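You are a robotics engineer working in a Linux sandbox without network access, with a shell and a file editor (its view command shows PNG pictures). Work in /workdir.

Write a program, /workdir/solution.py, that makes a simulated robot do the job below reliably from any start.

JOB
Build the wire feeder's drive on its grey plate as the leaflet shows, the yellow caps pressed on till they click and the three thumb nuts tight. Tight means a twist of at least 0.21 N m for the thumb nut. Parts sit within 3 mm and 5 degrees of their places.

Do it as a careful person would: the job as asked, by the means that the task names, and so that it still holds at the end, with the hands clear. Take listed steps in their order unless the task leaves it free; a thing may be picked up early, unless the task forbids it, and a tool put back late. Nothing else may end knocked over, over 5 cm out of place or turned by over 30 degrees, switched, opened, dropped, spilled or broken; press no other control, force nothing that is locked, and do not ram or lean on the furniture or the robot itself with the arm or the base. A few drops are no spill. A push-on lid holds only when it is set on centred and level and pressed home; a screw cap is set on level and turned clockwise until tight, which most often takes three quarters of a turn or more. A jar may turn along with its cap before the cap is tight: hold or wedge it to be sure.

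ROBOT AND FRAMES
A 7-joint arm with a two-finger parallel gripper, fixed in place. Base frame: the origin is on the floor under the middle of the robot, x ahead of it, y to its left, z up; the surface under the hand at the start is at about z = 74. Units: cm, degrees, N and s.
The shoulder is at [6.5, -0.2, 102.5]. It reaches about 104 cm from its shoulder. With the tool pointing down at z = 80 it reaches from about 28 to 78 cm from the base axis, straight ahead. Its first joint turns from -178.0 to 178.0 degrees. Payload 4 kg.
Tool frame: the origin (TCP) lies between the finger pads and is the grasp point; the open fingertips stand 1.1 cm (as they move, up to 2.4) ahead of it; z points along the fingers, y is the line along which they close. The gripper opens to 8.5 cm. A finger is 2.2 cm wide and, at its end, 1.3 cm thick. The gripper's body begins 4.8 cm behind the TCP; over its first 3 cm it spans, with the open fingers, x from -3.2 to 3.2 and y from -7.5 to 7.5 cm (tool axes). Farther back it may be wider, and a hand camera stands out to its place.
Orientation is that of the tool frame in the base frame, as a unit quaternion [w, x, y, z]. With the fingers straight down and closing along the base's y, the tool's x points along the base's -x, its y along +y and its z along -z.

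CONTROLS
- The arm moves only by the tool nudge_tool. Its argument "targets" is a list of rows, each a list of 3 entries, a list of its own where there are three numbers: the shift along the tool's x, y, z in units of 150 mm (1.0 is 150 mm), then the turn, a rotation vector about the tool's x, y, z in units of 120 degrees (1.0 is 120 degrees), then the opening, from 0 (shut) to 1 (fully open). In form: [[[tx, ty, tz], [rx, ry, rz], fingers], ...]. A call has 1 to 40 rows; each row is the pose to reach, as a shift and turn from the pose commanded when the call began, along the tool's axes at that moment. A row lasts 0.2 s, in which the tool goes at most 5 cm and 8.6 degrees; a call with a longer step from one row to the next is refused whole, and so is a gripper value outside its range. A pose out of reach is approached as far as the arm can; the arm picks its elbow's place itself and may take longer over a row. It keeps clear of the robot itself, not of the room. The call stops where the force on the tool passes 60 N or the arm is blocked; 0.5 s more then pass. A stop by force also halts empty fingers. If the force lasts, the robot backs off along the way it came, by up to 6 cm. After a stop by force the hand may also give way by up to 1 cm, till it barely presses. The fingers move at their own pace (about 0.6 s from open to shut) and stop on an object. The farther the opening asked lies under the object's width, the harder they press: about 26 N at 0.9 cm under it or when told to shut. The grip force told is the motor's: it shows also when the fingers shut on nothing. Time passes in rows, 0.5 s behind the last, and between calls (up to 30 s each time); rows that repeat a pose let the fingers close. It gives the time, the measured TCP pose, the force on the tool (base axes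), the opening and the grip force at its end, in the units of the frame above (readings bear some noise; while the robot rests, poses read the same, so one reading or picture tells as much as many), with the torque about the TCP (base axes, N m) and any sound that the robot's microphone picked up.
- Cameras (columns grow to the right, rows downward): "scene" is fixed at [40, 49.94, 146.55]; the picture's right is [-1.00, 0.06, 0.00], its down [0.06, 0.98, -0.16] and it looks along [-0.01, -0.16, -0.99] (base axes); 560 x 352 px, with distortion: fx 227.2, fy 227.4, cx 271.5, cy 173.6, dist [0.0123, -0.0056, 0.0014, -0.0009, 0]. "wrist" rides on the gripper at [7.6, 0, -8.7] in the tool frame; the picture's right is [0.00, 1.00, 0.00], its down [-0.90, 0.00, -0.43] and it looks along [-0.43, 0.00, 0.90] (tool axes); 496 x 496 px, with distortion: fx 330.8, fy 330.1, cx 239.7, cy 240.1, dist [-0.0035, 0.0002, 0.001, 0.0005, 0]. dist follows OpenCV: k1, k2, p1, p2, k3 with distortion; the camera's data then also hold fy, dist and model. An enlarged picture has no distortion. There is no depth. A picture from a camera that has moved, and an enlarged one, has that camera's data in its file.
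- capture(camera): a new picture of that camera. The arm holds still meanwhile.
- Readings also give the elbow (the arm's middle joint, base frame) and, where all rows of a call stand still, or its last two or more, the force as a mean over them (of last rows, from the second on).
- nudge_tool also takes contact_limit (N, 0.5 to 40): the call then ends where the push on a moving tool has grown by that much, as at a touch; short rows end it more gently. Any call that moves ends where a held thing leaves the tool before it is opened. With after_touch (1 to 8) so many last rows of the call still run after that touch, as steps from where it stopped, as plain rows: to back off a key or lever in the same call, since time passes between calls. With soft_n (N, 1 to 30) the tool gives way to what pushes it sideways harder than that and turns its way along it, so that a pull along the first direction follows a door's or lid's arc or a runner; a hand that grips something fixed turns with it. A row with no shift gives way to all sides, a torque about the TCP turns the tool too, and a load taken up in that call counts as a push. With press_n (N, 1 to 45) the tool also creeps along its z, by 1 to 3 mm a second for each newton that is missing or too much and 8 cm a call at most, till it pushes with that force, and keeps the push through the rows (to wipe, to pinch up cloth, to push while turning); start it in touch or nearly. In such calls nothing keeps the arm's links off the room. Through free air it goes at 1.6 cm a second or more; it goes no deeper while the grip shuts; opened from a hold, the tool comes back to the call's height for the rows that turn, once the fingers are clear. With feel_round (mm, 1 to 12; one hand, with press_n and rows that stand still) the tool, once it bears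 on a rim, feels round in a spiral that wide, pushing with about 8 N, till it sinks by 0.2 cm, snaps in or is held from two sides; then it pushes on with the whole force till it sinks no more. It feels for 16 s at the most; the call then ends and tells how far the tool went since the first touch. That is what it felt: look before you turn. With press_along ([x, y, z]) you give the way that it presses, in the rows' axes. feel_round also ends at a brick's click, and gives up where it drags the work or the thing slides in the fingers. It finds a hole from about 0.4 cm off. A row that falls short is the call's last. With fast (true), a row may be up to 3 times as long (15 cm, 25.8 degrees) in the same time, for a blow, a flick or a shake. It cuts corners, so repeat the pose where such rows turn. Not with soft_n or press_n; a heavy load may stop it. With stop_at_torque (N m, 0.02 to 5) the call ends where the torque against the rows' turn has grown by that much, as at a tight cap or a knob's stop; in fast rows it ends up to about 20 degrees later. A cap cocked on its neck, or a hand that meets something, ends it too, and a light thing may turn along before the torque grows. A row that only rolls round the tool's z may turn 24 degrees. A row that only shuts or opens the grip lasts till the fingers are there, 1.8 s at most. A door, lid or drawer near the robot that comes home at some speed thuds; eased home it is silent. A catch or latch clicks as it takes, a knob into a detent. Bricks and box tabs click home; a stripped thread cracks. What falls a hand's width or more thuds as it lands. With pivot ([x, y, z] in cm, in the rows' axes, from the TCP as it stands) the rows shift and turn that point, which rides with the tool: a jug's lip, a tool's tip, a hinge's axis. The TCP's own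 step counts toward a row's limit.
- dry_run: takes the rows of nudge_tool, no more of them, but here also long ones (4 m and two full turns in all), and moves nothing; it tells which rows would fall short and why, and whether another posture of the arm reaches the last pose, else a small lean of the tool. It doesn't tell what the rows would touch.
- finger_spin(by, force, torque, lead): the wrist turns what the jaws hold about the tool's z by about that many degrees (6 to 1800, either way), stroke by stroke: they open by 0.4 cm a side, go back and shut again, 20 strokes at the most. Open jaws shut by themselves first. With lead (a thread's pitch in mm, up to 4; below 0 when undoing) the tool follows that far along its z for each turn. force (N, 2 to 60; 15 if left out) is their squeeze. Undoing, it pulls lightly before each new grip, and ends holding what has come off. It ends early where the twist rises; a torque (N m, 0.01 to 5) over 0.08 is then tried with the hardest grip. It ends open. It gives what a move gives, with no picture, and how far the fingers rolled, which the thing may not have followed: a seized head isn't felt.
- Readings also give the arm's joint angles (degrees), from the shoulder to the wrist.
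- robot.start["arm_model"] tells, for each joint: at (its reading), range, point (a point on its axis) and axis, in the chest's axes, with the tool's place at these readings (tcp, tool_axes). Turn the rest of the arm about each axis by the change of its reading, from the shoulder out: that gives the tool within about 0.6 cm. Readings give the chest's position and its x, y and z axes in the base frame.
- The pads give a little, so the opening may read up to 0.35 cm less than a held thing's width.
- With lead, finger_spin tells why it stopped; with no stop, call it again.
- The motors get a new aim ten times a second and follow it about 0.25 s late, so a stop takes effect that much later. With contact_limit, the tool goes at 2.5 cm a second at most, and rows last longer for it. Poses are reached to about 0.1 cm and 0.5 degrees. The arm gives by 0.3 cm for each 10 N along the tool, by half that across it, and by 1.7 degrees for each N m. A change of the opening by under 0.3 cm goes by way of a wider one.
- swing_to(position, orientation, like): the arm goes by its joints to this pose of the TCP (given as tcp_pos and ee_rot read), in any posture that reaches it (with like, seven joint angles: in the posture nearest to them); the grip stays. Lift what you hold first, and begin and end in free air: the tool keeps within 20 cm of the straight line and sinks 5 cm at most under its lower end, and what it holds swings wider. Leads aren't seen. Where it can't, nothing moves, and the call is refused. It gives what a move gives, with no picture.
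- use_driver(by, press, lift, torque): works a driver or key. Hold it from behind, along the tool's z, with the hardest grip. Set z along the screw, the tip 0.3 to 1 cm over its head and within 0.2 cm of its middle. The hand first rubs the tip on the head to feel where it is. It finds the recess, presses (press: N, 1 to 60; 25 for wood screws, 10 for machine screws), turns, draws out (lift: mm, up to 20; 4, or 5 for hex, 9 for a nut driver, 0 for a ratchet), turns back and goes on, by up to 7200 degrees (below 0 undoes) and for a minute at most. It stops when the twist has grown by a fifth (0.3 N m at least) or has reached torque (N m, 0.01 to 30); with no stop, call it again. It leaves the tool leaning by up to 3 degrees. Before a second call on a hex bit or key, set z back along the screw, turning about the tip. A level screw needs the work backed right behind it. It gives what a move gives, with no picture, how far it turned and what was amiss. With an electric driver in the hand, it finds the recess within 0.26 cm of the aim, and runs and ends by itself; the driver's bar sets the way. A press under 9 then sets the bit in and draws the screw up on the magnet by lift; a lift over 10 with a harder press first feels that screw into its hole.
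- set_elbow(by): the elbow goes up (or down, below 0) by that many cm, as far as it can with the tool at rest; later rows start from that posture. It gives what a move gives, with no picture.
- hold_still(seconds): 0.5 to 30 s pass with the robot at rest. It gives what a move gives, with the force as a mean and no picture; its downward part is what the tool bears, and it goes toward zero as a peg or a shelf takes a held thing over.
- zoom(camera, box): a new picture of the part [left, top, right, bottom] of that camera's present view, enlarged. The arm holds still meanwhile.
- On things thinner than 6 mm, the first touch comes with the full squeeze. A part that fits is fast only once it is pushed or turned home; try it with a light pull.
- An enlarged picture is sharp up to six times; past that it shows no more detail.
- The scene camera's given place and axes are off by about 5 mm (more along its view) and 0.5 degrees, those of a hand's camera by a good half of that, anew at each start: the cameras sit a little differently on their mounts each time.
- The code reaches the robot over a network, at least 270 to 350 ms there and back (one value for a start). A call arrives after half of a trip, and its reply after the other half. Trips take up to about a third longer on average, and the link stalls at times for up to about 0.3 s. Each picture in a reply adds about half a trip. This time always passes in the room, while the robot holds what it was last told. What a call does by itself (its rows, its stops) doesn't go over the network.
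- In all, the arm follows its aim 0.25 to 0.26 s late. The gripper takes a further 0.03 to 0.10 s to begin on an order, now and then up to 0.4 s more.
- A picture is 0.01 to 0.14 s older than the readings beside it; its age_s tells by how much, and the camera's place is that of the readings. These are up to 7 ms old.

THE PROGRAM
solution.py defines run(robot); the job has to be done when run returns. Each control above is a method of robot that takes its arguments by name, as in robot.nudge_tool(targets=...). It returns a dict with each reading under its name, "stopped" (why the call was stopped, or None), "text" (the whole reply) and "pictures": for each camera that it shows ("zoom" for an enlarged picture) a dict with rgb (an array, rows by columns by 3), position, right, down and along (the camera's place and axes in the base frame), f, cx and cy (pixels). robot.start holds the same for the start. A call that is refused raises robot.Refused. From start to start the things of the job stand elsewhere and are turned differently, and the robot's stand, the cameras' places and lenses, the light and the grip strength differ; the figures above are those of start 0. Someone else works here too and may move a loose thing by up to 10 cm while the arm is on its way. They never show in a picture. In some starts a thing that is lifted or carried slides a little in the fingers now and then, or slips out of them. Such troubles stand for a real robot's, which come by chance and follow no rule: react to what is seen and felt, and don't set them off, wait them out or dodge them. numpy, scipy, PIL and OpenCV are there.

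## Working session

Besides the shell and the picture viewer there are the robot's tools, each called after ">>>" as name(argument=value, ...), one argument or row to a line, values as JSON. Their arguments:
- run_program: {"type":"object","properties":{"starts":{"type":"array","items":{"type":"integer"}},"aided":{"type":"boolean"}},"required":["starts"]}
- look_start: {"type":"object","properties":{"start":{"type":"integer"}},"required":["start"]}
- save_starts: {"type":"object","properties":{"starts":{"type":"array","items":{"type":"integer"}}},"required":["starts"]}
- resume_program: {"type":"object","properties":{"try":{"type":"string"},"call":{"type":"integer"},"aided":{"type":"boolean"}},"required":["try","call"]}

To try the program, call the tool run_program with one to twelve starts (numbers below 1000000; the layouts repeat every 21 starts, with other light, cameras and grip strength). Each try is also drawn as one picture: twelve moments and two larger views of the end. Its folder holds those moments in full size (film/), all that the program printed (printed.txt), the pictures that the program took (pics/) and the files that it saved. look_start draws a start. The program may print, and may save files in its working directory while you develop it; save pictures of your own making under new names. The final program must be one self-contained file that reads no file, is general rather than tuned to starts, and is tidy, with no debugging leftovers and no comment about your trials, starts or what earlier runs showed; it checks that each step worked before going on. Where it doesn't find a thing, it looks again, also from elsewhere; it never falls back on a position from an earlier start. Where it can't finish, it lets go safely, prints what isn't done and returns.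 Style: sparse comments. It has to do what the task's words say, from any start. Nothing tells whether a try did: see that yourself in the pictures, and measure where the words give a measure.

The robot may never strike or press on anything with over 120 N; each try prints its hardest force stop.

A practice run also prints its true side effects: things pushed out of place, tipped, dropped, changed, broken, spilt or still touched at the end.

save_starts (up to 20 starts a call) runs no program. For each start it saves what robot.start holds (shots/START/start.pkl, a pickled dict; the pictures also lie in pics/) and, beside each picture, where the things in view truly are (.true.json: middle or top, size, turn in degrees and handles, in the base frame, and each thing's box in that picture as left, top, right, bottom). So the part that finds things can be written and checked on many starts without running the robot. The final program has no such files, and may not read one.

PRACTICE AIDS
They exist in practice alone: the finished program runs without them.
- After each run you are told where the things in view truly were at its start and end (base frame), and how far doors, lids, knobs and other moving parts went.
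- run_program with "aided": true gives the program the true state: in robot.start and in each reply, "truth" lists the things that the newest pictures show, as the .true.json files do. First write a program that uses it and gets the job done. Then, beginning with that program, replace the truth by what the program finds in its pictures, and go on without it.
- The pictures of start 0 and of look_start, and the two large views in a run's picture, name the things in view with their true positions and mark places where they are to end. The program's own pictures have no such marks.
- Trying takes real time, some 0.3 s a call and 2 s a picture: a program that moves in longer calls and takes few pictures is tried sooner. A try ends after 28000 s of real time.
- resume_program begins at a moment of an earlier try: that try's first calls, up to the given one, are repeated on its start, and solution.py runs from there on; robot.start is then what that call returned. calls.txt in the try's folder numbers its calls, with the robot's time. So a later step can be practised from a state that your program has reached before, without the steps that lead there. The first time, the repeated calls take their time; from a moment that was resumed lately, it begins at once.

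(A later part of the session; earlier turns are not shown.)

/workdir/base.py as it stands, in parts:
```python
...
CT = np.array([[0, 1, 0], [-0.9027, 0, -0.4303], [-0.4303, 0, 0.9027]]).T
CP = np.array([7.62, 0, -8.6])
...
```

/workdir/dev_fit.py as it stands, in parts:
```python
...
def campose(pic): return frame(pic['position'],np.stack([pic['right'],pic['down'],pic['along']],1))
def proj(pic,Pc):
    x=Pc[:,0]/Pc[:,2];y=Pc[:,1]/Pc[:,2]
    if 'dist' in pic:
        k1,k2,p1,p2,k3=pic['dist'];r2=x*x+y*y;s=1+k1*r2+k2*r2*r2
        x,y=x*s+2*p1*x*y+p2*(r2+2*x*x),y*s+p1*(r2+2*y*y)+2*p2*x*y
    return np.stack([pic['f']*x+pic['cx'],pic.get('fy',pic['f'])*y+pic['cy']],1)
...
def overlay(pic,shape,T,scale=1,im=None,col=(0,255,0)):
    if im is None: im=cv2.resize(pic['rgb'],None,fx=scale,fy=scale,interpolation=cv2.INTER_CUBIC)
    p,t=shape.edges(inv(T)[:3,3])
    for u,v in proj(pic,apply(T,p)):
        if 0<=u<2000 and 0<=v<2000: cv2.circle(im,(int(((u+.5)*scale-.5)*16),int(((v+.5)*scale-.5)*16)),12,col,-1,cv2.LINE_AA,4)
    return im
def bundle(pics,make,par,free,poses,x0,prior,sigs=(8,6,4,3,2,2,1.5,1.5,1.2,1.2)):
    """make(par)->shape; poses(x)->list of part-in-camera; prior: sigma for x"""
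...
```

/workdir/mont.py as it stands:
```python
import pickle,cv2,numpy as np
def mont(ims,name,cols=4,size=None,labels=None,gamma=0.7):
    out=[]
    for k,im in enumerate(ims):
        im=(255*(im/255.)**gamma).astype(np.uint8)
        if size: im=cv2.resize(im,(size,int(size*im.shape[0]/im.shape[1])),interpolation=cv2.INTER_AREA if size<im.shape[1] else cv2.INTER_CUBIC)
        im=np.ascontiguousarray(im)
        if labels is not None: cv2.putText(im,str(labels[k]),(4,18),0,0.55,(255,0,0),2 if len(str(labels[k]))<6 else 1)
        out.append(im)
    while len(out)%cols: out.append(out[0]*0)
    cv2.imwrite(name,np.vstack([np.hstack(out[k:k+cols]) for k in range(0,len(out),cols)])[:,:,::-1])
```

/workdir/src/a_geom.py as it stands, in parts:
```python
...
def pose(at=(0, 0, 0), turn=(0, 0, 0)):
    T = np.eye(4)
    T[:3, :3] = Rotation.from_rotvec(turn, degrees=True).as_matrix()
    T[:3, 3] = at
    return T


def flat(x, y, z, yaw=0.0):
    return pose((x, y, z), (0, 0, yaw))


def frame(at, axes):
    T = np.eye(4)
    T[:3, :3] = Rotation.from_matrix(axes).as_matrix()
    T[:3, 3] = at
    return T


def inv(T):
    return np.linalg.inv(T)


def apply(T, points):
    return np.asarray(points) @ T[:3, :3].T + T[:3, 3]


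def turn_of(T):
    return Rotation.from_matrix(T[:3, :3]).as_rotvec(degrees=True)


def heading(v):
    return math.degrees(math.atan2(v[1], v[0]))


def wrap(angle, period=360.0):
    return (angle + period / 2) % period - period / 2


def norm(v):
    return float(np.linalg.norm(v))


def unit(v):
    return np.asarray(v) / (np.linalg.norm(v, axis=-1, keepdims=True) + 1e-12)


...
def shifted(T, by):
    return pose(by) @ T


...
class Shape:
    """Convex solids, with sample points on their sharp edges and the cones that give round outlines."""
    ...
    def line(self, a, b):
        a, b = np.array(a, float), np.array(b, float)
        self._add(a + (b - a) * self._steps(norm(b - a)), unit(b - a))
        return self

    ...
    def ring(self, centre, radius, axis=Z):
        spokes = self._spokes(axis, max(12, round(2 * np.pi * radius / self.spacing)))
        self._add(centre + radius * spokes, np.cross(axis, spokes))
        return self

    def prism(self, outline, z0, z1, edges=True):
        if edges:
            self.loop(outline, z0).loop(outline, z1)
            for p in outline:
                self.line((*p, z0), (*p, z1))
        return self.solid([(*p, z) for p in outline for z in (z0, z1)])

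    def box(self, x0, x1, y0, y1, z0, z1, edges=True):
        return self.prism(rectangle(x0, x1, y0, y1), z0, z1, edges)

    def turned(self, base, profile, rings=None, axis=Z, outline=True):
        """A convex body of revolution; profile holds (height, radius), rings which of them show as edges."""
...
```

```bash
cd /workdir
cat > tmp/fitparts.py <<'EOF'
import sys; sys.path.insert(0,'/workdir')
from dev_fit import *
from mont import mont
L=pickle.load(open('runs/006_start2/log.pkl','rb'))
H=pose([-0.105,0.071,0.028],[0.111,-0.032,0.115])
def O(q): return type('o',(),q)
def gear(q):
    q=O(q);s=Shape(.083)
    s.turned((0,0,0),[(0,q.R),(q.h,q.R)],rings=[],outline=False).turned((0,0,0),[(q.h,q.hub),(q.H,q.hub)]).ring(Z*q.H,q.bore)
    return s
def roll(q):
    q=O(q);s=Shape(.083)
    return s.turned((0,0,0),[(q.b,q.R),(q.H-q.c,q.R),(q.H,q.R-q.c2)]).ring(Z*q.H,q.bore).ring(Z*(q.H-q.bc),q.b2)
def cap(q):
    q=O(q);s=Shape(.083)
    return s.turned((0,0,0),[(q.b,q.R),(q.H-q.c,q.R),(q.H,q.R-q.c2)])
def nut(q):
    q=O(q);s=Shape(.083)
    return s.turned((0,0,0),[(q.b,q.R),(q.H-q.c,q.R),(q.H,q.R-q.c2)],rings=[2])
def bridge(q):
    q=O(q);s=Shape(.083)
    return s.box(-q.L,q.L,-q.W,q.W,0,q.H).ring((0,0,q.H),q.r0).ring((q.d,0,q.H),q.r1).ring((-q.d,0,q.H),q.r1)
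def arm(m):
  def f(q):
    q=O(q);s=Shape(.083)
    xs=lambda a,b:sorted((m*a,m*b))
    s.box(*xs(q.x0,q.x1),-q.W,q.W,0,q.H).box(*xs(q.x2,q.x3),-q.W,q.W,0,q.H).box(*xs(q.x1,q.x2),-q.W,q.W,0,q.sl)
    s.prism([(m*q.ax+a,b) for a,b in [(-q.bw,-q.W),(-q.bw,q.by1),(-q.bw2,q.by2),(q.bw2,q.by2),(q.bw,q.by1),(q.bw,-q.W)]],0,q.bh)
    s.ring((0,0,q.H),q.r0).ring((m*q.d,0,q.H),q.r1)
    b=(m*q.ax,q.ay,0)
    s.turned(b,[(q.bh,q.wr),(q.wh,q.wr)]).turned(b,[(q.wh,q.ar),(q.ah,q.ar)]).turned(b,[(q.ah,q.tr),(q.th-.2,q.tr),(q.th,q.tr-.1)],rings=[2])
    return s
  return f
def lever(q):
    q=O(q);s=Shape(.083)
    s.turned((0,0,0),[(q.e0,q.er),(q.eh,q.er)]).ring(Z*q.eh,q.bore)
    s.turned(Z*q.z,[(q.er,q.rr),(q.s0,q.rr)],rings=[],axis=Y).turned(Z*q.z,[(q.s0,q.sr),(q.k0,q.sr)],rings=[0],axis=Y)
    s.turned(Z*q.z,[(q.k0,q.kr-q.kc),(q.k0+q.kc,q.kr),(q.k1-q.kc,q.kr),(q.k1,q.kr-q.kc)],rings=[0,3],axis=Y)
    return s
def guide(kind):
  def f(q):
    q=O(q);s=Shape(.083)
    s.box(-q.a,q.a,-q.b,q.b,0,q.H)
    nose=lambda ax:s.turned(Z*q.z,[(q.a,q.r),(q.n1,q.r),(q.n2,q.r2)],rings=[2],axis=ax)
    if kind=='centre': nose(X);nose(-X)
    if kind=='inlet': nose(X);s.turned(Z*q.z,[(q.a,q.r),(q.f0,q.r)],rings=[],axis=-X).turned(Z*q.z,[(q.f0,q.r),(q.f1,q.fr)],rings=[1],axis=-X)
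    if kind=='outlet': nose(-X);s.turned(Z*q.z,[(q.f0,q.tr),(q.f1,q.tr)],rings=[1],axis=X).turned(Z*q.z,[(q.h0,q.hr),(q.f0,q.hr)],rings=[],axis=X,outline=False)
    return s
  return f
A=dict(x0=-1.0,x1=6.3,x2=7.6,x3=8.3,W=1.0,H=1.8,sl=.7,ax=2.2,ay=-4.35,bw=1.0,bw2=.45,by1=-4.9,by2=-5.4,bh=1.8,r0=.53,r1=.43,d=4.6,wr=.75,wh=2.0,ar=.5,ah=4.0,tr=.4,th=5.0)
G=dict(a=.9,b=.8,H=4.0,z=3.0,r=.42,n1=1.6,n2=2.6,r2=.17)
def off(c,yaw,d): return list(np.array(c)-flat(0,0,0,yaw)[:2,:2]@d)+[yaw]
T={'gear':(gear,dict(R=2.4,h=1.2,hub=1.2,H=2.0,bore=.53),[32.1,30.8,0],'R'),
'pinion':(gear,dict(R=1.8,h=1.2,hub=1.0,H=2.6,bore=.43),[46.6,57,0],'R'),
'proll':(roll,dict(b=.1,R=1.8,H=2.0,c=.12,c2=.12,bore=.62,bc=.08,b2=.54),[39.4,21.6,0],''),
'groll':(roll,dict(b=.1,R=2.0,H=2.0,c=.12,c2=.12,bore=.62,bc=.08,b2=.54),[26.7,52.9,0],''),
'cap':(cap,dict(b=.05,R=.95,H=1.6,c=.2,c2=.2),[70.6,24.3,0],''),
'nut':(nut,dict(b=.3,R=1.35,H=2.2,c=.2,c2=.15),[53.3,54.0,0],''),
'bridge':(bridge,dict(L=3.0,W=1.0,H=1.1,r0=.46,r1=.56,d=1.8),[70.8,35.4,-81],''),
'red':(arm(-1),A,off([49,18],41,[-3.65,-2.2]),''),
'blue':(arm(1),A,off([59.2,12.7],-9,[3.65,-2.2]),''),
'lever':(lever,dict(e0=.05,er=.8,eh=2.2,bore=.43,z=1.1,rr=.35,s0=4.7,sr=.7,k0=6.0,kr=1.1,kc=.2,k1=8.9),off([59.1,26.7],60,[0,4.05]),''),
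'centre':(guide('centre'),G,[8,71.2,0],''),
'inlet':(guide('inlet'),dict(G,f0=1.4,f1=2.4,fr=.9),off([15.5,50.7],40,[.1,0]),''),
'outlet':(guide('outlet'),dict(G,f0=1.7,f1=2.8,tr=.4,h0=1.0,hr=.65),off([32.3,56.8],1,[.1,0]),'')}
ims=[]
for name in sys.argv[1:]:
    make,par,x0,fixed=T[name]
    par={k:v+0.003*np.sin(7*i+1) for i,(k,v) in enumerate(par.items())}
    pics=[];C=[]
    for l in L:
        if l['tag']==name or (name in('red','blue') and l['tag'] in('red','blue')):
            c=campose(l['pic'])@H;uv=proj(l['pic'],apply(inv(c),[[x0[0],x0[1],75]]))[0]
            if (uv>40).all() and (uv<456).all(): pics.append(l['pic']);C.append(c)
    poses=lambda x:[inv(c)@flat(x[0],x[1],74,x[2]) for c in C]
    _,x,info=bundle(pics,make,par,[],poses,x0,[1,1,3],sigs=(14,10,8,6))
    par,x,info=bundle(pics,make,par,[k for k in par if k!=fixed],poses,x,[1,1,3],sigs=(8,8,6,6,4,4,3,2,2,1.5))
    print(name,len(pics),x,round(info['med'],2),round(info['frac'],2),{k:round(float(v),2) for k,v in par.items()})
    ims+=[overlay(pics[i],make(par),poses(x)[i],1) for i in (0,-1)]
mont(ims,'tmp/a.png',4)
EOF
time python3 tmp/fitparts.py gear pinion proll groll cap nut bridge
```

```text
gear 3 [32.049 30.901  0.001] 0.24 0.82 {'R': 2.4, 'h': 1.22, 'hub': 1.2, 'H': 1.89, 'bore': 0.53}
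pinion 3 [46.537 57.036  0.   ] 0.28 0.72 {'R': 1.8, 'h': 1.15, 'hub': 1.0, 'H': 2.39, 'bore': 0.43}
proll 3 [39.382 21.675  0.012] 0.87 0.56 {'b': 0.04, 'R': 1.8, 'H': 1.97, 'c': 0.18, 'c2': 0.1, 'bore': 0.6, 'bc': 0.08, 'b2': 0.54}
groll 2 [26.688 52.968 -0.001] 0.42 0.84 {'b': 0.06, 'R': 2.0, 'H': 1.96, 'c': 0.15, 'c2': 0.11, 'bore': 0.61, 'bc': 0.08, 'b2': 0.54}
cap 3 [70.475 24.337  0.   ] 0.53 0.67 {'b': -0.13, 'R': 0.95, 'H': 1.61, 'c': 0.39, 'c2': 0.22}
nut 3 [53.246 54.066 -0.002] 0.64 0.65 {'b': 0.3, 'R': 1.48, 'H': 2.05, 'c': 0.2, 'c2': 0.17}
bridge 3 [ 70.701  35.477 -81.42 ] 0.36 0.72 {'L': 3.01, 'W': 1.01, 'H': 0.93, 'r0': 0.46, 'r1': 0.55, 'd': 1.81}
real	0m6.878s
user	0m4.616s
sys	0m2.328s
```

```bash
cd /workdir; time python3 tmp/fitparts.py red blue lever centre inlet outlet
```

```text
red 8 [50.14 22.13 41.37] 0.63 0.69 {'x0': -1.09, 'x1': 6.53, 'x2': 7.5, 'x3': 8.21, 'W': 0.99, 'H': 1.72, 'sl': 0.53, 'ax': 2.2, 'ay': -4.3, 'bw': 1.1, 'bw2': 0.48, 'by1': -4.75, 'by2': -5.39, 'bh': 1.72, 'r0': 0.55, 'r1': 0.47, 'd': 4.6, 'wr': 0.79, 'wh': 1.87, 'ar': 0.49, 'ah': 4.06, 'tr': 0.41, 'th': 4.86}
blue 2 [55.951 15.493 -8.461] 0.38 0.87 {'x0': -1.08, 'x1': 6.52, 'x2': 7.48, 'x3': 8.21, 'W': 0.99, 'H': 1.73, 'sl': 0.61, 'ax': 2.21, 'ay': -4.3, 'bw': 1.08, 'bw2': 0.47, 'by1': -4.71, 'by2': -5.44, 'bh': 1.85, 'r0': 0.56, 'r1': 0.47, 'd': 4.6, 'wr': 0.79, 'wh': 1.86, 'ar': 0.5, 'ah': 4.13, 'tr': 0.4, 'th': 4.9}
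lever 5 [62.492 24.788 60.009] 0.44 0.76 {'e0': -0.01, 'er': 0.89, 'eh': 2.03, 'bore': 0.44, 'z': 1.02, 'rr': 0.35, 's0': 4.83, 'sr': 0.7, 'k0': 5.91, 'kr': 1.13, 'kc': 0.29, 'k1': 8.82}
centre 2 [ 7.992 71.264 -0.011] 0.63 0.62 {'a': 0.81, 'b': 0.78, 'H': 3.91, 'z': 2.91, 'r': 0.39, 'n1': 1.57, 'n2': 2.57, 'r2': 0.18}
inlet 3 [15.334 50.728 40.345] 0.69 0.63 {'a': 0.9, 'b': 0.76, 'H': 3.88, 'z': 2.92, 'r': 0.4, 'n1': 1.6, 'n2': 2.59, 'r2': 0.19, 'f0': 1.41, 'f1': 2.4, 'fr': 0.89}
outlet 4 [32.223 56.888  0.584] 0.68 0.62 {'a': 0.84, 'b': 0.79, 'H': 3.82, 'z': 2.91, 'r': 0.4, 'n1': 1.68, 'n2': 2.65, 'r2': 0.19, 'f0': 1.7, 'f1': 2.69, 'tr': 0.4, 'h0': 1.0, 'hr': 0.65}
real	0m18.560s
user	0m20.229s
sys	0m0.688s
```

View /workdir/tmp/a.png

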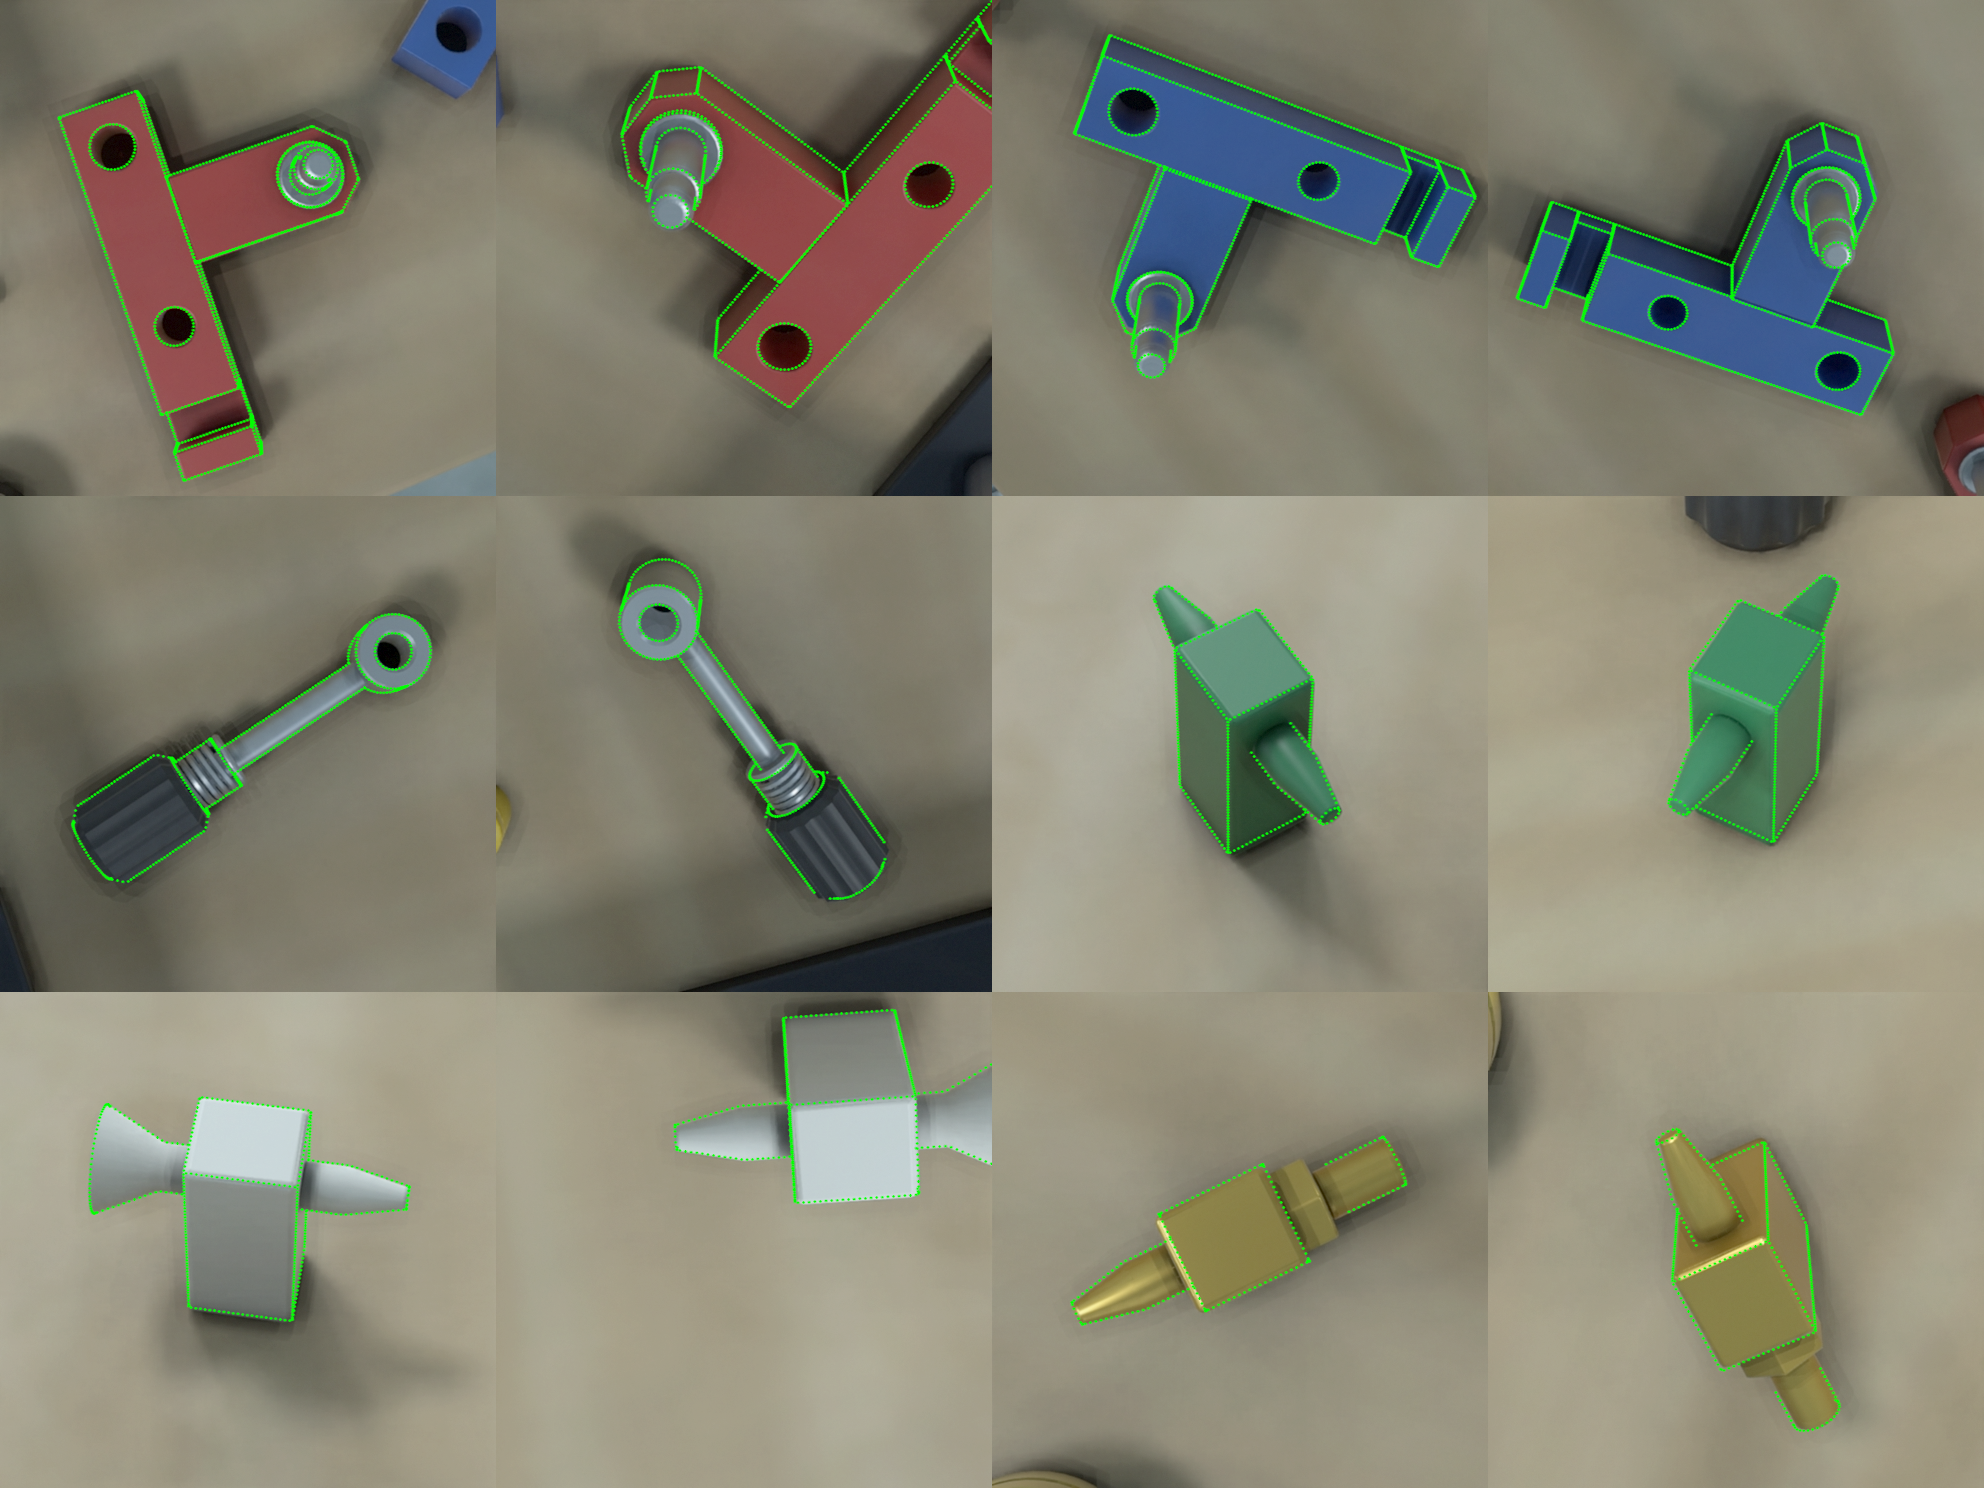

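```bash
cd /workdir; python3 - <<'EOF'
from dev_fit import *
from base import CT,CP
from mont import mont
L=[]
for r in ('005','006','007'): L+=[l for l in pickle.load(open(f'runs/{r}_start2/log.pkl','rb')) if l['tag']!='hand']
from scipy.optimize import least_squares
def res(x,mode):
    o=[]
    for l in L:
        T=frame(l['p'],l['R']);M=frame(CP,CT)@pose(x[6:9],x[9:12]);c=campose(l['pic'])
        a=T@M
        if mode==0: a=pose(x[:3],x[3:6])@a
        else: a=frame(a[:3,3]+x[:3],pose((0,0,0),x[3:6])[:3,:3]@a[:3,:3])
        o+=list(a[:3,3]-c[:3,3])+list(turn_of(a@inv(c))*.3)
    return np.array(o)
for mode in (0,1):
    s=least_squares(res,np.zeros(12),args=(mode,),loss='soft_l1',f_scale=.03)
    print(mode,s.x,1.48*np.median(np.abs(s.fun.reshape(-1,6)),0))
L=[l for l in pickle.load(open(f'runs/007_start2/log.pkl','rb')) if l['tag']!='plate']
mont([l['pic']['rgb'][:496,:496] if l['tag']!='hand' else cv2.resize(l['pic']['rgb'],(496,496)) for l in L],'tmp/a.png',4,labels=[l['width'] for l in L],gamma=.55)
print([l['pic']['rgb'].shape for l in L])
EOF
```

```text
0 [-0.043  0.162 -0.13   0.075 -0.004  0.017  0.     0.011 -0.059  0.013 -0.029  0.016] [0.025 0.023 0.026 0.018 0.014 0.019]
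1 [-0.061  0.038 -0.078  0.119  0.012  0.037  0.     0.014 -0.059  0.004 -0.012  0.032] [0.023 0.022 0.02  0.013 0.012 0.019]
[(496, 496, 3), (496, 496, 3), (496, 496, 3), (496, 496, 3), (496, 496, 3), (496, 496, 3), (350, 560, 3), (350, 560, 3)]
```

View /workdir/tmp/a.png

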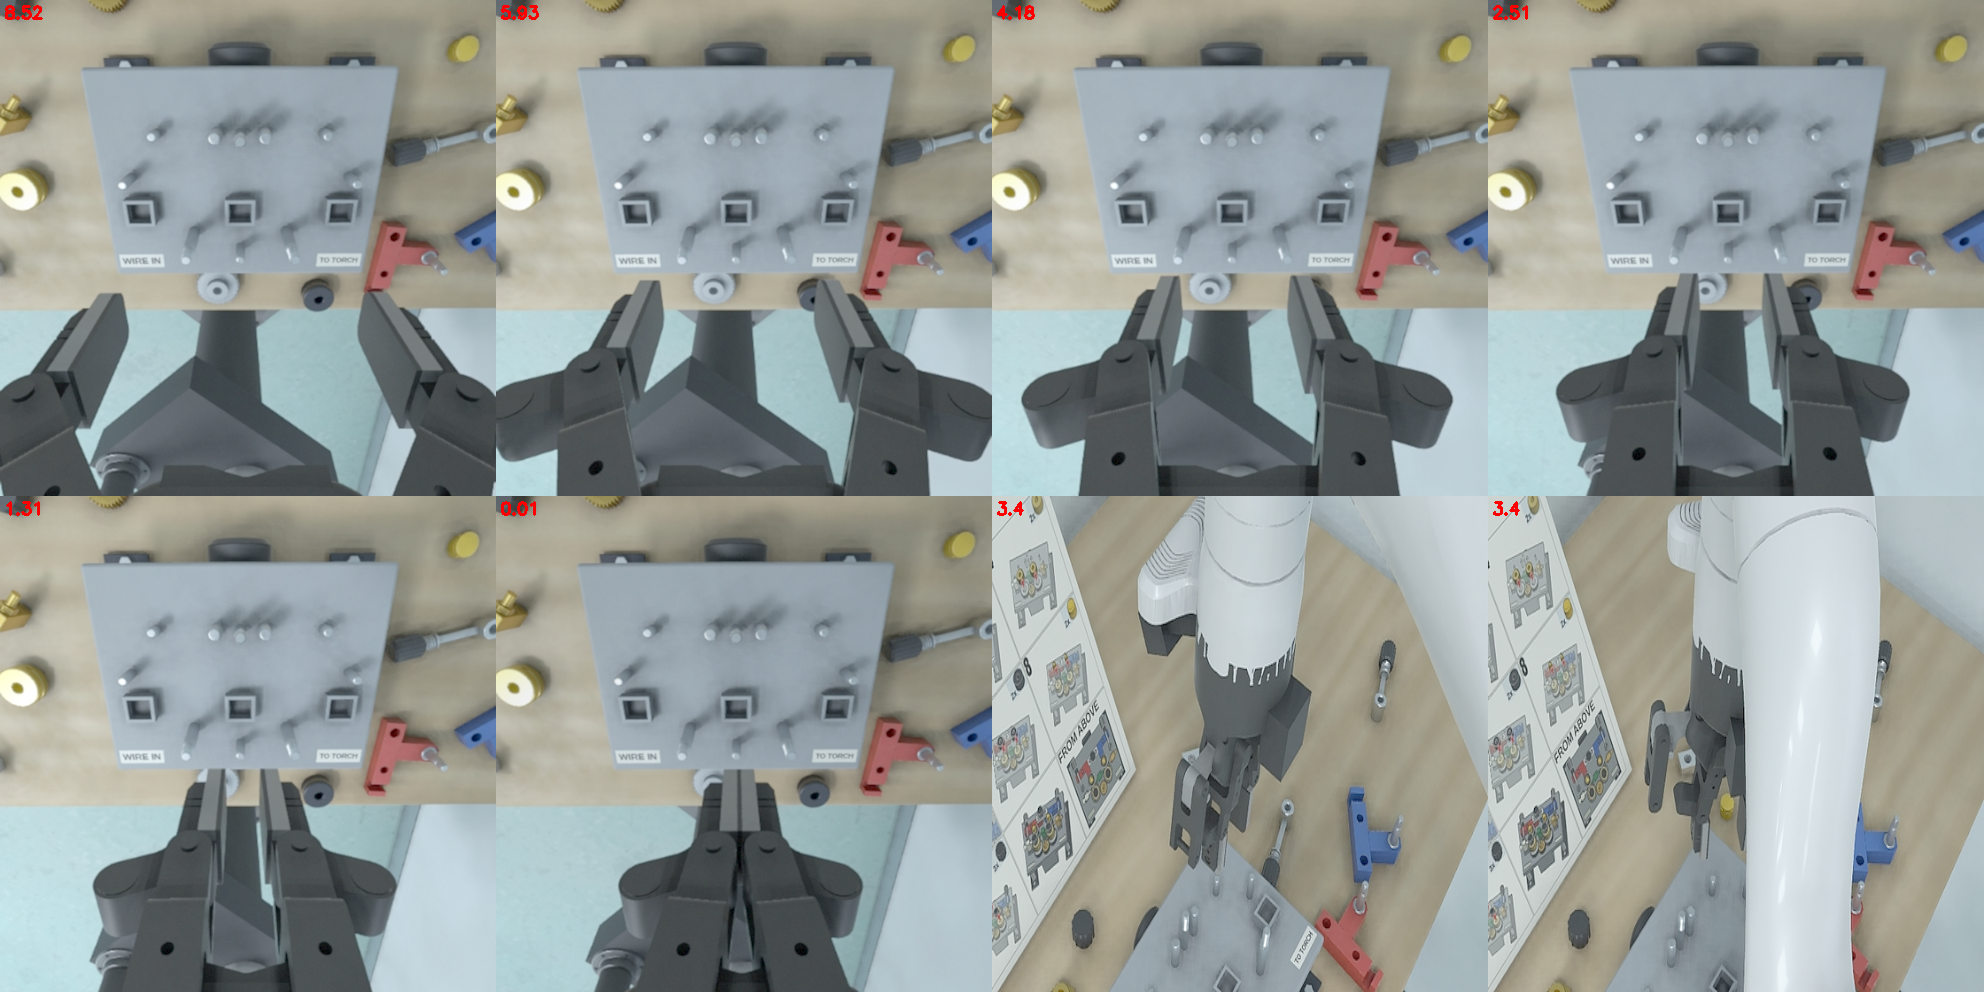

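```bash
cd /workdir; python3 - <<'EOF'
from dev_fit import *
from mont import mont
L=[l for l in pickle.load(open(f'runs/007_start2/log.pkl','rb')) if l['tag']=='hand']
ims=[]
for l in L:
    pic=l['pic'];T=inv(campose(pic))@frame(l['p'],l['R']);im=cv2.resize(pic['rgb'],None,fx=1.7,fy=1.7,interpolation=cv2.INTER_CUBIC)
    print(l['R'])
    def P(p): return tuple((proj(pic,apply(T,[p]))[0]*1.7).astype(int).tolist())
    for z in (0,-8.7,-17):
        cv2.line(im,P((0,0,z)),P((7.6,0,z)),(255,0,0),1);cv2.line(im,P((0,0,z)),P((0,7.6,z)),(0,255,0),1)
    cv2.line(im,P((0,0,0)),P((0,0,-25)),(0,0,255),1)
    ims.append(im)
mont(ims,'tmp/a.png',2,gamma=.6)
EOF
```

```text
[[ 0.707  0.707  0.002]
 [ 0.707 -0.707 -0.004]
 [-0.002  0.004 -1.   ]]
[[ 0.997  0.072  0.006]
 [ 0.072 -0.997 -0.006]
 [ 0.006  0.006 -1.   ]]
```

View /workdir/tmp/a.png

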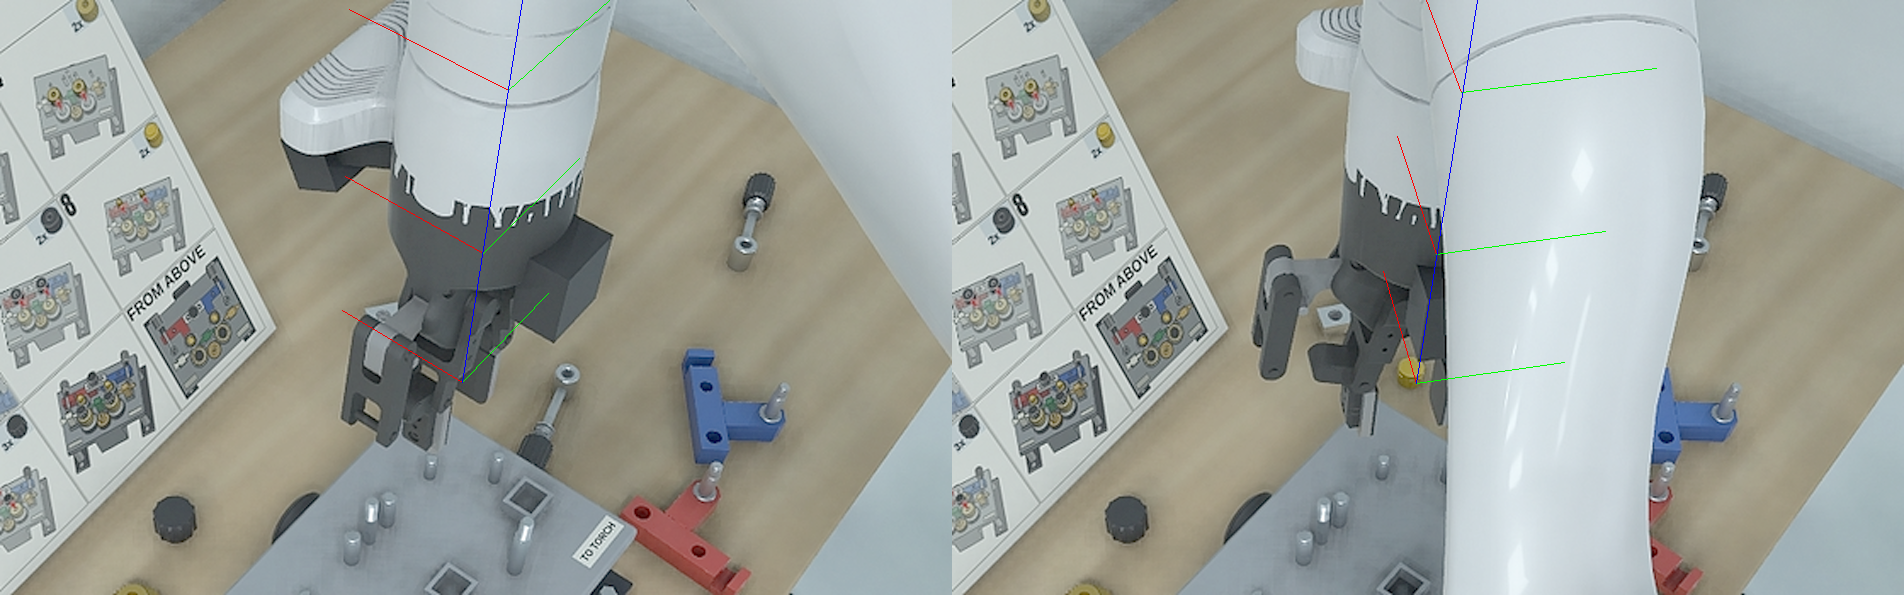

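```bash
cd /workdir
cat > src/d_kin.py <<'EOF'
# ---------------------------------------------------------------- kinematics

def tool_axes(yaw, lean=0.0):
    """Fingers down with the camera's side toward yaw; lean tips the fingers toward that side."""
    return flat(0, 0, 0, yaw) @ pose(turn=(0, -lean, 0)) @ np.diag([1.0, -1, -1, 1])


class Kinematics:
    def __init__(self, start):
        model = start["arm_model"]
        chest = frame(start["chest position"], np.array(start["chest axes"]).T)
        self.rest, self.range = np.array(model["at"]), np.array(model["range"])
        self.points = apply(chest, model["point"])
        self.axes = unit(model["axis"]) @ chest[:3, :3].T
        self.tool = chest @ frame(model["tcp"], np.array(model["tool_axes"]).T)
        self.shoulder = np.array([*self.points[0, :2], self.points[1, 2]])
        self.wrist = apply(inv(self.tool), self.points[5])
        self.span = norm(self.points[3] - self.points[1]) + norm(self.points[5] - self.points[3])

    def forward(self, q):
        """The tool's pose, and the point and axis of each joint."""
        turns = Rotation.from_rotvec(self.axes * (q - self.rest)[:, None], degrees=True).as_matrix()
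        T, points, axes = np.eye(4), [], []
        for R, point, axis in zip(turns, self.points, self.axes):
            points.append(apply(T, point))
            axes.append(T[:3, :3] @ axis)
            T[:3, 3] += T[:3, :3] @ (point - R @ point)
            T[:3, :3] = T[:3, :3] @ R
        return T @ self.tool, np.array(points), np.array(axes)

    def bearing(self, point):
        return heading(point - self.shoulder)

    def in_reach(self, T):
        return 30 < norm(apply(T, self.wrist) - self.shoulder) < self.span - 1.0

    def solve(self, T):
        """Joint angles for T with the elbow up and the wrist well bent, or None."""
        if not self.in_reach(T):
            return None
        bearing = self.bearing(apply(T, self.wrist))
        q = np.array([bearing, 40, 0, 70, 0, 70, wrap(heading(T[:3, 0]) - bearing)], float)
        free = [0, 1, 3, 4, 5, 6]
        for _ in range(40):
            now, points, axes = self.forward(q)
            error = np.r_[T[:3, 3] - now[:3, 3], 30 * np.radians(turn_of(T @ inv(now)))]
            if norm(error) < 0.01:
                fits = (q > self.range[:, 0] + 6).all() and (q < self.range[:, 1] - 6).all()
                return q if fits and q[5] > 15 and abs(q[4]) < 110 else None
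            J = np.c_[np.cross(axes, now[:3, 3] - points), 30 * axes][free].T
            step = np.degrees(np.linalg.solve(J.T @ J + 0.3 * np.eye(6), J.T @ error))
            q[free] += step * min(1.0, 20 / np.abs(step).max())
        return None
EOF
cat > tmp/exp.py <<'EOF'
import pickle
MOUNT = frame((7.63, 0, -8.66), np.array([[0, 1, 0], [-0.9027, 0, -0.4303], [-0.4303, 0, 0.9027]]).T)
def run(robot):
    np.set_printoptions(precision=3, suppress=True, linewidth=200)
    K = Kinematics(robot.start); log = []
    def swing(T, q=None):
        q = K.solve(T) if q is None else q
        x, y, z, w = Rotation.from_matrix(T[:3, :3]).as_quat()
        r = robot.swing_to(position=T[:3, 3].tolist(), orientation=[w, x, y, z], like=list(q))
        print('swing', r['time'], np.array(q), r['joint angles'], r['stopped'])
        return r
    def cam():
        pic = robot.zoom(camera='wrist', box=[140, 200, 340, 400])['pictures']['zoom']
        return frame(pic['position'], np.stack([pic['right'], pic['down'], pic['along']], 1)) @ inv(MOUNT), pic
    sc = robot.start['pictures']['scene']
    for ax in ([[0, 0, -1], [-.707, .707, 0], [.707, .707, 0]], [[-.707, .707, 0], [0, 0, 1], [.707, .707, 0]]):
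        pass
    T = shifted(tool_axes(135), (43.6, 38.8, 92))
    swing(T)
    cmd = T.copy()
    def nud(d, g=0.3, hold=1, n=1, **kw):
        nonlocal cmd
        t = cmd[:3, :3].T @ np.array(d, float) / 15
        rows = [[(t * (k + 1) / n).tolist(), [0, 0, 0], g] for k in range(n)]
        r = robot.nudge_tool(targets=rows + rows[-1:] * hold, **kw)
        cmd = shifted(cmd, d)
        A = cam()[0]
        print(d, kw, r['time'], 'err', (A - cmd)[:3, 3] + [.061, -.038, .078], turn_of(A @ inv(cmd)) - [.119, .012, .037], r['ft_force'])
    nud((0, 0, 0), hold=3)
    for d in [(0.03, 0, 0), (0.05, 0, 0), (0.1, 0, 0), (-0.03, 0, 0), (-0.05, 0, 0), (-0.1, 0, 0), (0, .05, 0), (0, .1, 0), (0, -.05, 0), (0, -.1, 0), (0, 0, -1), (0, 0, -.5), (0, 0, -.5), (0, 0, 2), (0, 0, 0), (0, 0, -2), (0, 0, 0), (3, 0, 0), (0, 0, 0), (0, 3, 0), (-3, -3, 2), (0, 0, 0)]:
        nud(d)
    for d in [(0, 0, -1), (0, 0, -.5), (0, 0, -.5), (0, 0, 2)]:
        nud(d, contact_limit=5)
    nud((0, 0, -2), n=10, contact_limit=5)
    nud((0, 0, 2), n=10)
    for g in (1, .8, .6, .45, .3, .15):
        r = robot.nudge_tool(targets=[[[0, 0, 0], [0, 0, 0], g]] * 2)
        log.append(dict(tag='fingers', pic=robot.zoom(camera='wrist', box=[70, 160, 410, 496])['pictures']['zoom'], width=r['width']))
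    swing(shifted(tool_axes(45), (43.6, 38.8, 100)))
    for roll, g in ((0, .25), (90, .25), (90, .6), (90, 1)):
        P = np.array([30, 62, 100.])
        v = unit(P - sc['position']); z = unit(np.cross(v, [.5, -.85, 0])); z = unit(np.array([-.3, .95, -.1]) - v * (v @ [-.3, .95, -.1]))
        T = frame(P + z * 8, np.stack([np.cross(-v, z), -v, z], 1)) @ pose(turn=(0, 0, roll))
        swing(T, [40, 20, 0, 100, 60, 50, 0])
        r = robot.nudge_tool(targets=[[[0, 0, 0], [0, 0, 0], g]] * 3)
        d = P - sc['position']; u, w = sc['cx'] + sc['f'] * (d @ sc['right']) / (d @ sc['along']), sc['cy'] + sc['f'] * (d @ sc['down']) / (d @ sc['along'])
        q = r['ee_rot']
        log.append(dict(tag='hand', pic=robot.zoom(camera='scene', box=[u - 75, w - 50, u + 75, w + 50])['pictures']['zoom'], width=r['width'], T=frame(r['tcp_pos'], Rotation.from_quat([*q[1:], q[0]]).as_matrix())))
    pickle.dump(log, open('log.pkl', 'wb'))
EOF
cat src/a_geom.py src/d_kin.py tmp/exp.py > solution.py
```

```text
(no output)
```

>>> run_program(
  starts=[2],
)

```text
start 2: the program ran to its end; ended at 107 s after 84 calls; force stops 0; side effects: none; picture: runs/008_start2/film.png
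truly, at the start (base frame, cm): brass pinion middle [46.6, 57.0, 75.3], turned 148.0 degrees; drive gear middle [32.1, 30.8, 75.0], turned -119.0 degrees; grooved drive roll middle [23.9, 69.1, 75.0], turned -15.0 degrees; drive gear middle [35.2, 68.7, 75.0], turned -76.0 degrees; grooved drive roll middle [26.7, 52.9, 75.0], turned 14.0 degrees; inlet guide middle [15.5, 50.7, 76.0], turned 40.0 degrees; centre guide middle [8.0, 71.2, 76.0], turned 0.0 degrees; outlet guide middle [32.3, 56.8, 76.0], turned 1.0 degrees; pressure arm middle [49.0, 18.0, 76.5], turned 41.0 degrees; pressure roll middle [75.7, 20.3, 75.0], turned -62.0 degrees; tension lever middle [59.1, 26.7, 75.1], turned 60.0 degrees; pressure arm middle [59.2, 12.7, 76.5], turned -9.0 degrees; pressure roll middle [39.4, 21.6, 75.0], turned -83.0 degrees; tension lever middle [77.6, 6.2, 75.1], turned -117.0 degrees; pivot bridge middle [70.8, 35.4, 74.5], turned -81.0 degrees; retaining cap middle [70.6, 24.3, 74.8], turned 5.0 degrees
truly, at the end (base frame, cm): drive gear middle [32.1, 30.8, 75.0], turned -119.0 degrees; grooved drive roll middle [23.9, 69.1, 75.0], turned -15.0 degrees; drive gear middle [35.2, 68.7, 75.0], turned -76.0 degrees; grooved drive roll middle [26.7, 52.9, 75.0], turned 14.0 degrees; inlet guide middle [15.5, 50.7, 76.0], turned 40.0 degrees; centre guide middle [8.0, 71.2, 76.0], turned 0.0 degrees; outlet guide middle [32.3, 56.8, 76.0], turned 1.0 degrees; pressure arm middle [49.0, 18.0, 76.5], turned 41.0 degrees; pressure roll middle [75.7, 20.3, 75.0], turned -62.0 degrees; tension lever middle [59.1, 26.7, 75.1], turned 60.0 degrees; pressure arm middle [59.2, 12.7, 76.5], turned -9.0 degrees; pressure roll middle [39.4, 21.6, 75.0], turned -83.0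 degrees; pivot bridge middle [70.8, 35.4, 74.5], turned -81.0 degrees; thumb nut middle [40.4, 61.9, 75.1], turned -179.0 degrees; thumb nut middle [14.0, 74.4, 75.1], turned -50.0 degrees; leaflet middle [61.6, 66.7, 87.3], turned -43.0 degrees
.199] [0.2, -0.7, 0.0]
(-0.1, 0, 0) {} 16.9 err [ 0.052  0.005 -0.   ] [0.116 0.159 0.199] [0.5, -0.9, 0.7]
(0, 0.05, 0) {} 18.9 err [ 0.052 -0.045 -0.001] [0.118 0.164 0.198] [-0.5, 0.3, 0.1]
(0, 0.1, 0) {} 20.8 err [-0.022 -0.055 -0.023] [0.109 0.193 0.209] [-1.1, -0.3, -0.5]
(0, -0.05, 0) {} 22.6 err [-0.021 -0.005 -0.012] [0.112 0.185 0.209] [-0.1, 0.6, -0.1]
(0, -0.1, 0) {} 24.6 err [ 0.049 -0.048 -0.03 ] [0.096 0.18  0.201] [-0.5, 0.0, -0.2]
(0, 0, -1) {} 26.4 err [-0.038 -0.005  0.049] [0.115 0.168 0.207] [0.8, -0.9, 0.4]
(0, 0, -0.5) {} 28.4 err [-0.008  0.003  0.021] [0.098 0.17  0.208] [-1.0, 0.1, -0.2]
(0, 0, -0.5) {} 30.2 err [-0.031  0.007  0.016] [0.134 0.185 0.2  ] [1.0, -0.1, -0.4]
(0, 0, 2) {} 32.1 err [-0.071  0.032  0.05 ] [0.09  0.187 0.212] [-0.6, -0.1, 0.3]
(0, 0, 0) {} 33.9 err [-0.081  0.032  0.04 ] [0.089 0.187 0.214] [0.6, 1.2, 0.0]
(0, 0, -2) {} 35.8 err [-0.03   0.066  0.008] [0.114 0.184 0.215] [-0.7, -0.5, -0.5]
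(0, 0, 0) {} 37.8 err [-0.03   0.066  0.008] [0.116 0.181 0.209] [0.3, -1.6, -0.2]
(3, 0, 0) {} 39.6 err [-0.059  0.067 -0.002] [0.125 0.171 0.206] [-0.5, 0.8, -0.1]
(0, 0, 0) {} 41.5 err [-0.069  0.067 -0.002] [0.128 0.171 0.207] [0.2, 0.3, -1.1]
(0, 3, 0) {} 43.4 err [-0.072  0.123  0.018] [0.1   0.194 0.203] [1.2, -0.6, 0.0]
(-3, -3, 2) {} 45.2 err [0.061 0.184 0.159] [0.11  0.172 0.2  ] [0.0, -1.2, -0.4]
(0, 0, 0) {} 47.2 err [0.061 0.194 0.15 ] [0.104 0.175 0.207] [-0.4, 0.5, 0.5]
(0, 0, -1) {'contact_limit': 5} 49.2 err [0.052 0.177 0.148] [0.124 0.174 0.215] [0.5, -0.2, 0.0]
(0, 0, -0.5) {'contact_limit': 5} 51.2 err [0.04  0.173 0.069] [0.104 0.181 0.206] [0.2, 0.3, 0.3]
(0, 0, -0.5) {'contact_limit': 5} 53.0 err [0.041 0.096 0.078] [0.121 0.174 0.207] [0.2, 0.8, 0.7]
(0, 0, 2) {'contact_limit': 5} 55.6 err [-0.091  0.057  0.097] [0.125 0.186 0.207] [0.1, 0.1, -0.7]
(0, 0, -2) {'contact_limit': 5} 59.3 err [0.012 0.005 0.039] [0.116 0.167 0.204] [-1.0, 0.2, 0.2]
(0, 0, 2) {} 63.0 err [ 0.     0.016 -0.023] [0.129 0.172 0.199] [-0.9, 0.7, -0.6]
swing 81.9 [45.76  33.572  0.    68.501 -0.004 77.926 -0.754] [46.0, 33.5, 0.4, 68.7, -0.2, 77.7, -0.5] None
swing 89.7 [ 40  20   0 100  60  50   0] [18.0, 81.6, -69.6, 88.8, 102.6, -23.9, 99.9] None
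swing 97.5 [ 40  20   0 100  60  50   0] [19.8, 76.7, -62.5, 89.1, 95.0, -30.2, 12.5] None
swing 100.7 [ 40  20   0 100  60  50   0] [20.2, 76.0, -61.3, 89.1, 94.2, -31.3, 12.7] None
swing 104.2 [ 40  20   0 100  60  50   0] [20.5, 75.5, -60.3, 89.1, 93.4, -32.2, 12.8] None
```

```bash
cd /workdir; head -7 runs/008_start2/printed.txt; python3 - <<'EOF'
from dev_fit import *
from mont import mont
L=[l for l in pickle.load(open(f'runs/008_start2/log.pkl','rb')) if l['tag']=='hand']
ims=[]
for l in L:
    pic=l['pic'];T=inv(campose(pic))@l['T']
    # rectify on the tool plane that faces the camera
    eye=inv(T)[:3,3];ax=0 if abs(eye[1])>abs(eye[0]) else 1
    S=30;zz,aa=np.meshgrid(np.arange(-22*S,4*S)/S,np.arange(-10*S,11*S)/S)
    P=np.zeros((zz.size,3));P[:,2]=zz.ravel();P[:,ax]=aa.ravel()
    uv=proj(pic,apply(T,P)).astype(np.float32).reshape(*zz.shape,2)
    im=cv2.remap(pic['rgb'],uv[...,0],uv[...,1],cv2.INTER_CUBIC);im=(255*(im/255.)**.5).astype(np.uint8)
    for z in range(-22,4,2):
        for a in range(-10,11,2): cv2.circle(im,((z+22)*S,(a+10)*S),3 if a==0 or z==0 else 1,(255,0,0),-1)
    print(eye,l['width']);ims.append(im)
mont(ims,'tmp/a.png',2,gamma=1)
EOF
```

```text
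swing 3.4 [45.757 37.158  0.    77.368 -0.004 65.474 89.249] [46.7, 37.2, 1.8, 77.3, -1.4, 65.6, 90.5] None
(0, 0, 0) {} 5.5 err [0.001 0.045 0.019] [0.108 0.18  0.216] [0.7, -0.3, 1.1]
(0.03, 0, 0) {} 7.4 err [-0.029  0.045  0.019] [0.111 0.178 0.214] [-0.4, -0.9, 0.1]
(0.05, 0, 0) {} 9.2 err [0.031 0.016 0.008] [0.116 0.181 0.217] [0.3, 0.0, -0.7]
(0.1, 0, 0) {} 11.2 err [0.031 0.013 0.04 ] [0.097 0.179 0.216] [-0.9, -0.1, 0.2]
(-0.03, 0, 0) {} 13.1 err [0.061 0.014 0.05 ] [0.105 0.174 0.213] [0.4, 0.2, 0.9]
(-0.05, 0, 0) {} 15.0 err [-0.047  0.005  0.01 ] [0.121 0.153 0.199] [0.2, -0.7, 0.0]
[ 0.203 54.139 -7.904] 2.11
[54.091  0.153 -8.068] 2.11
[54.091  0.153 -8.068] 5.11
[54.081  0.193 -8.097] 8.54
```

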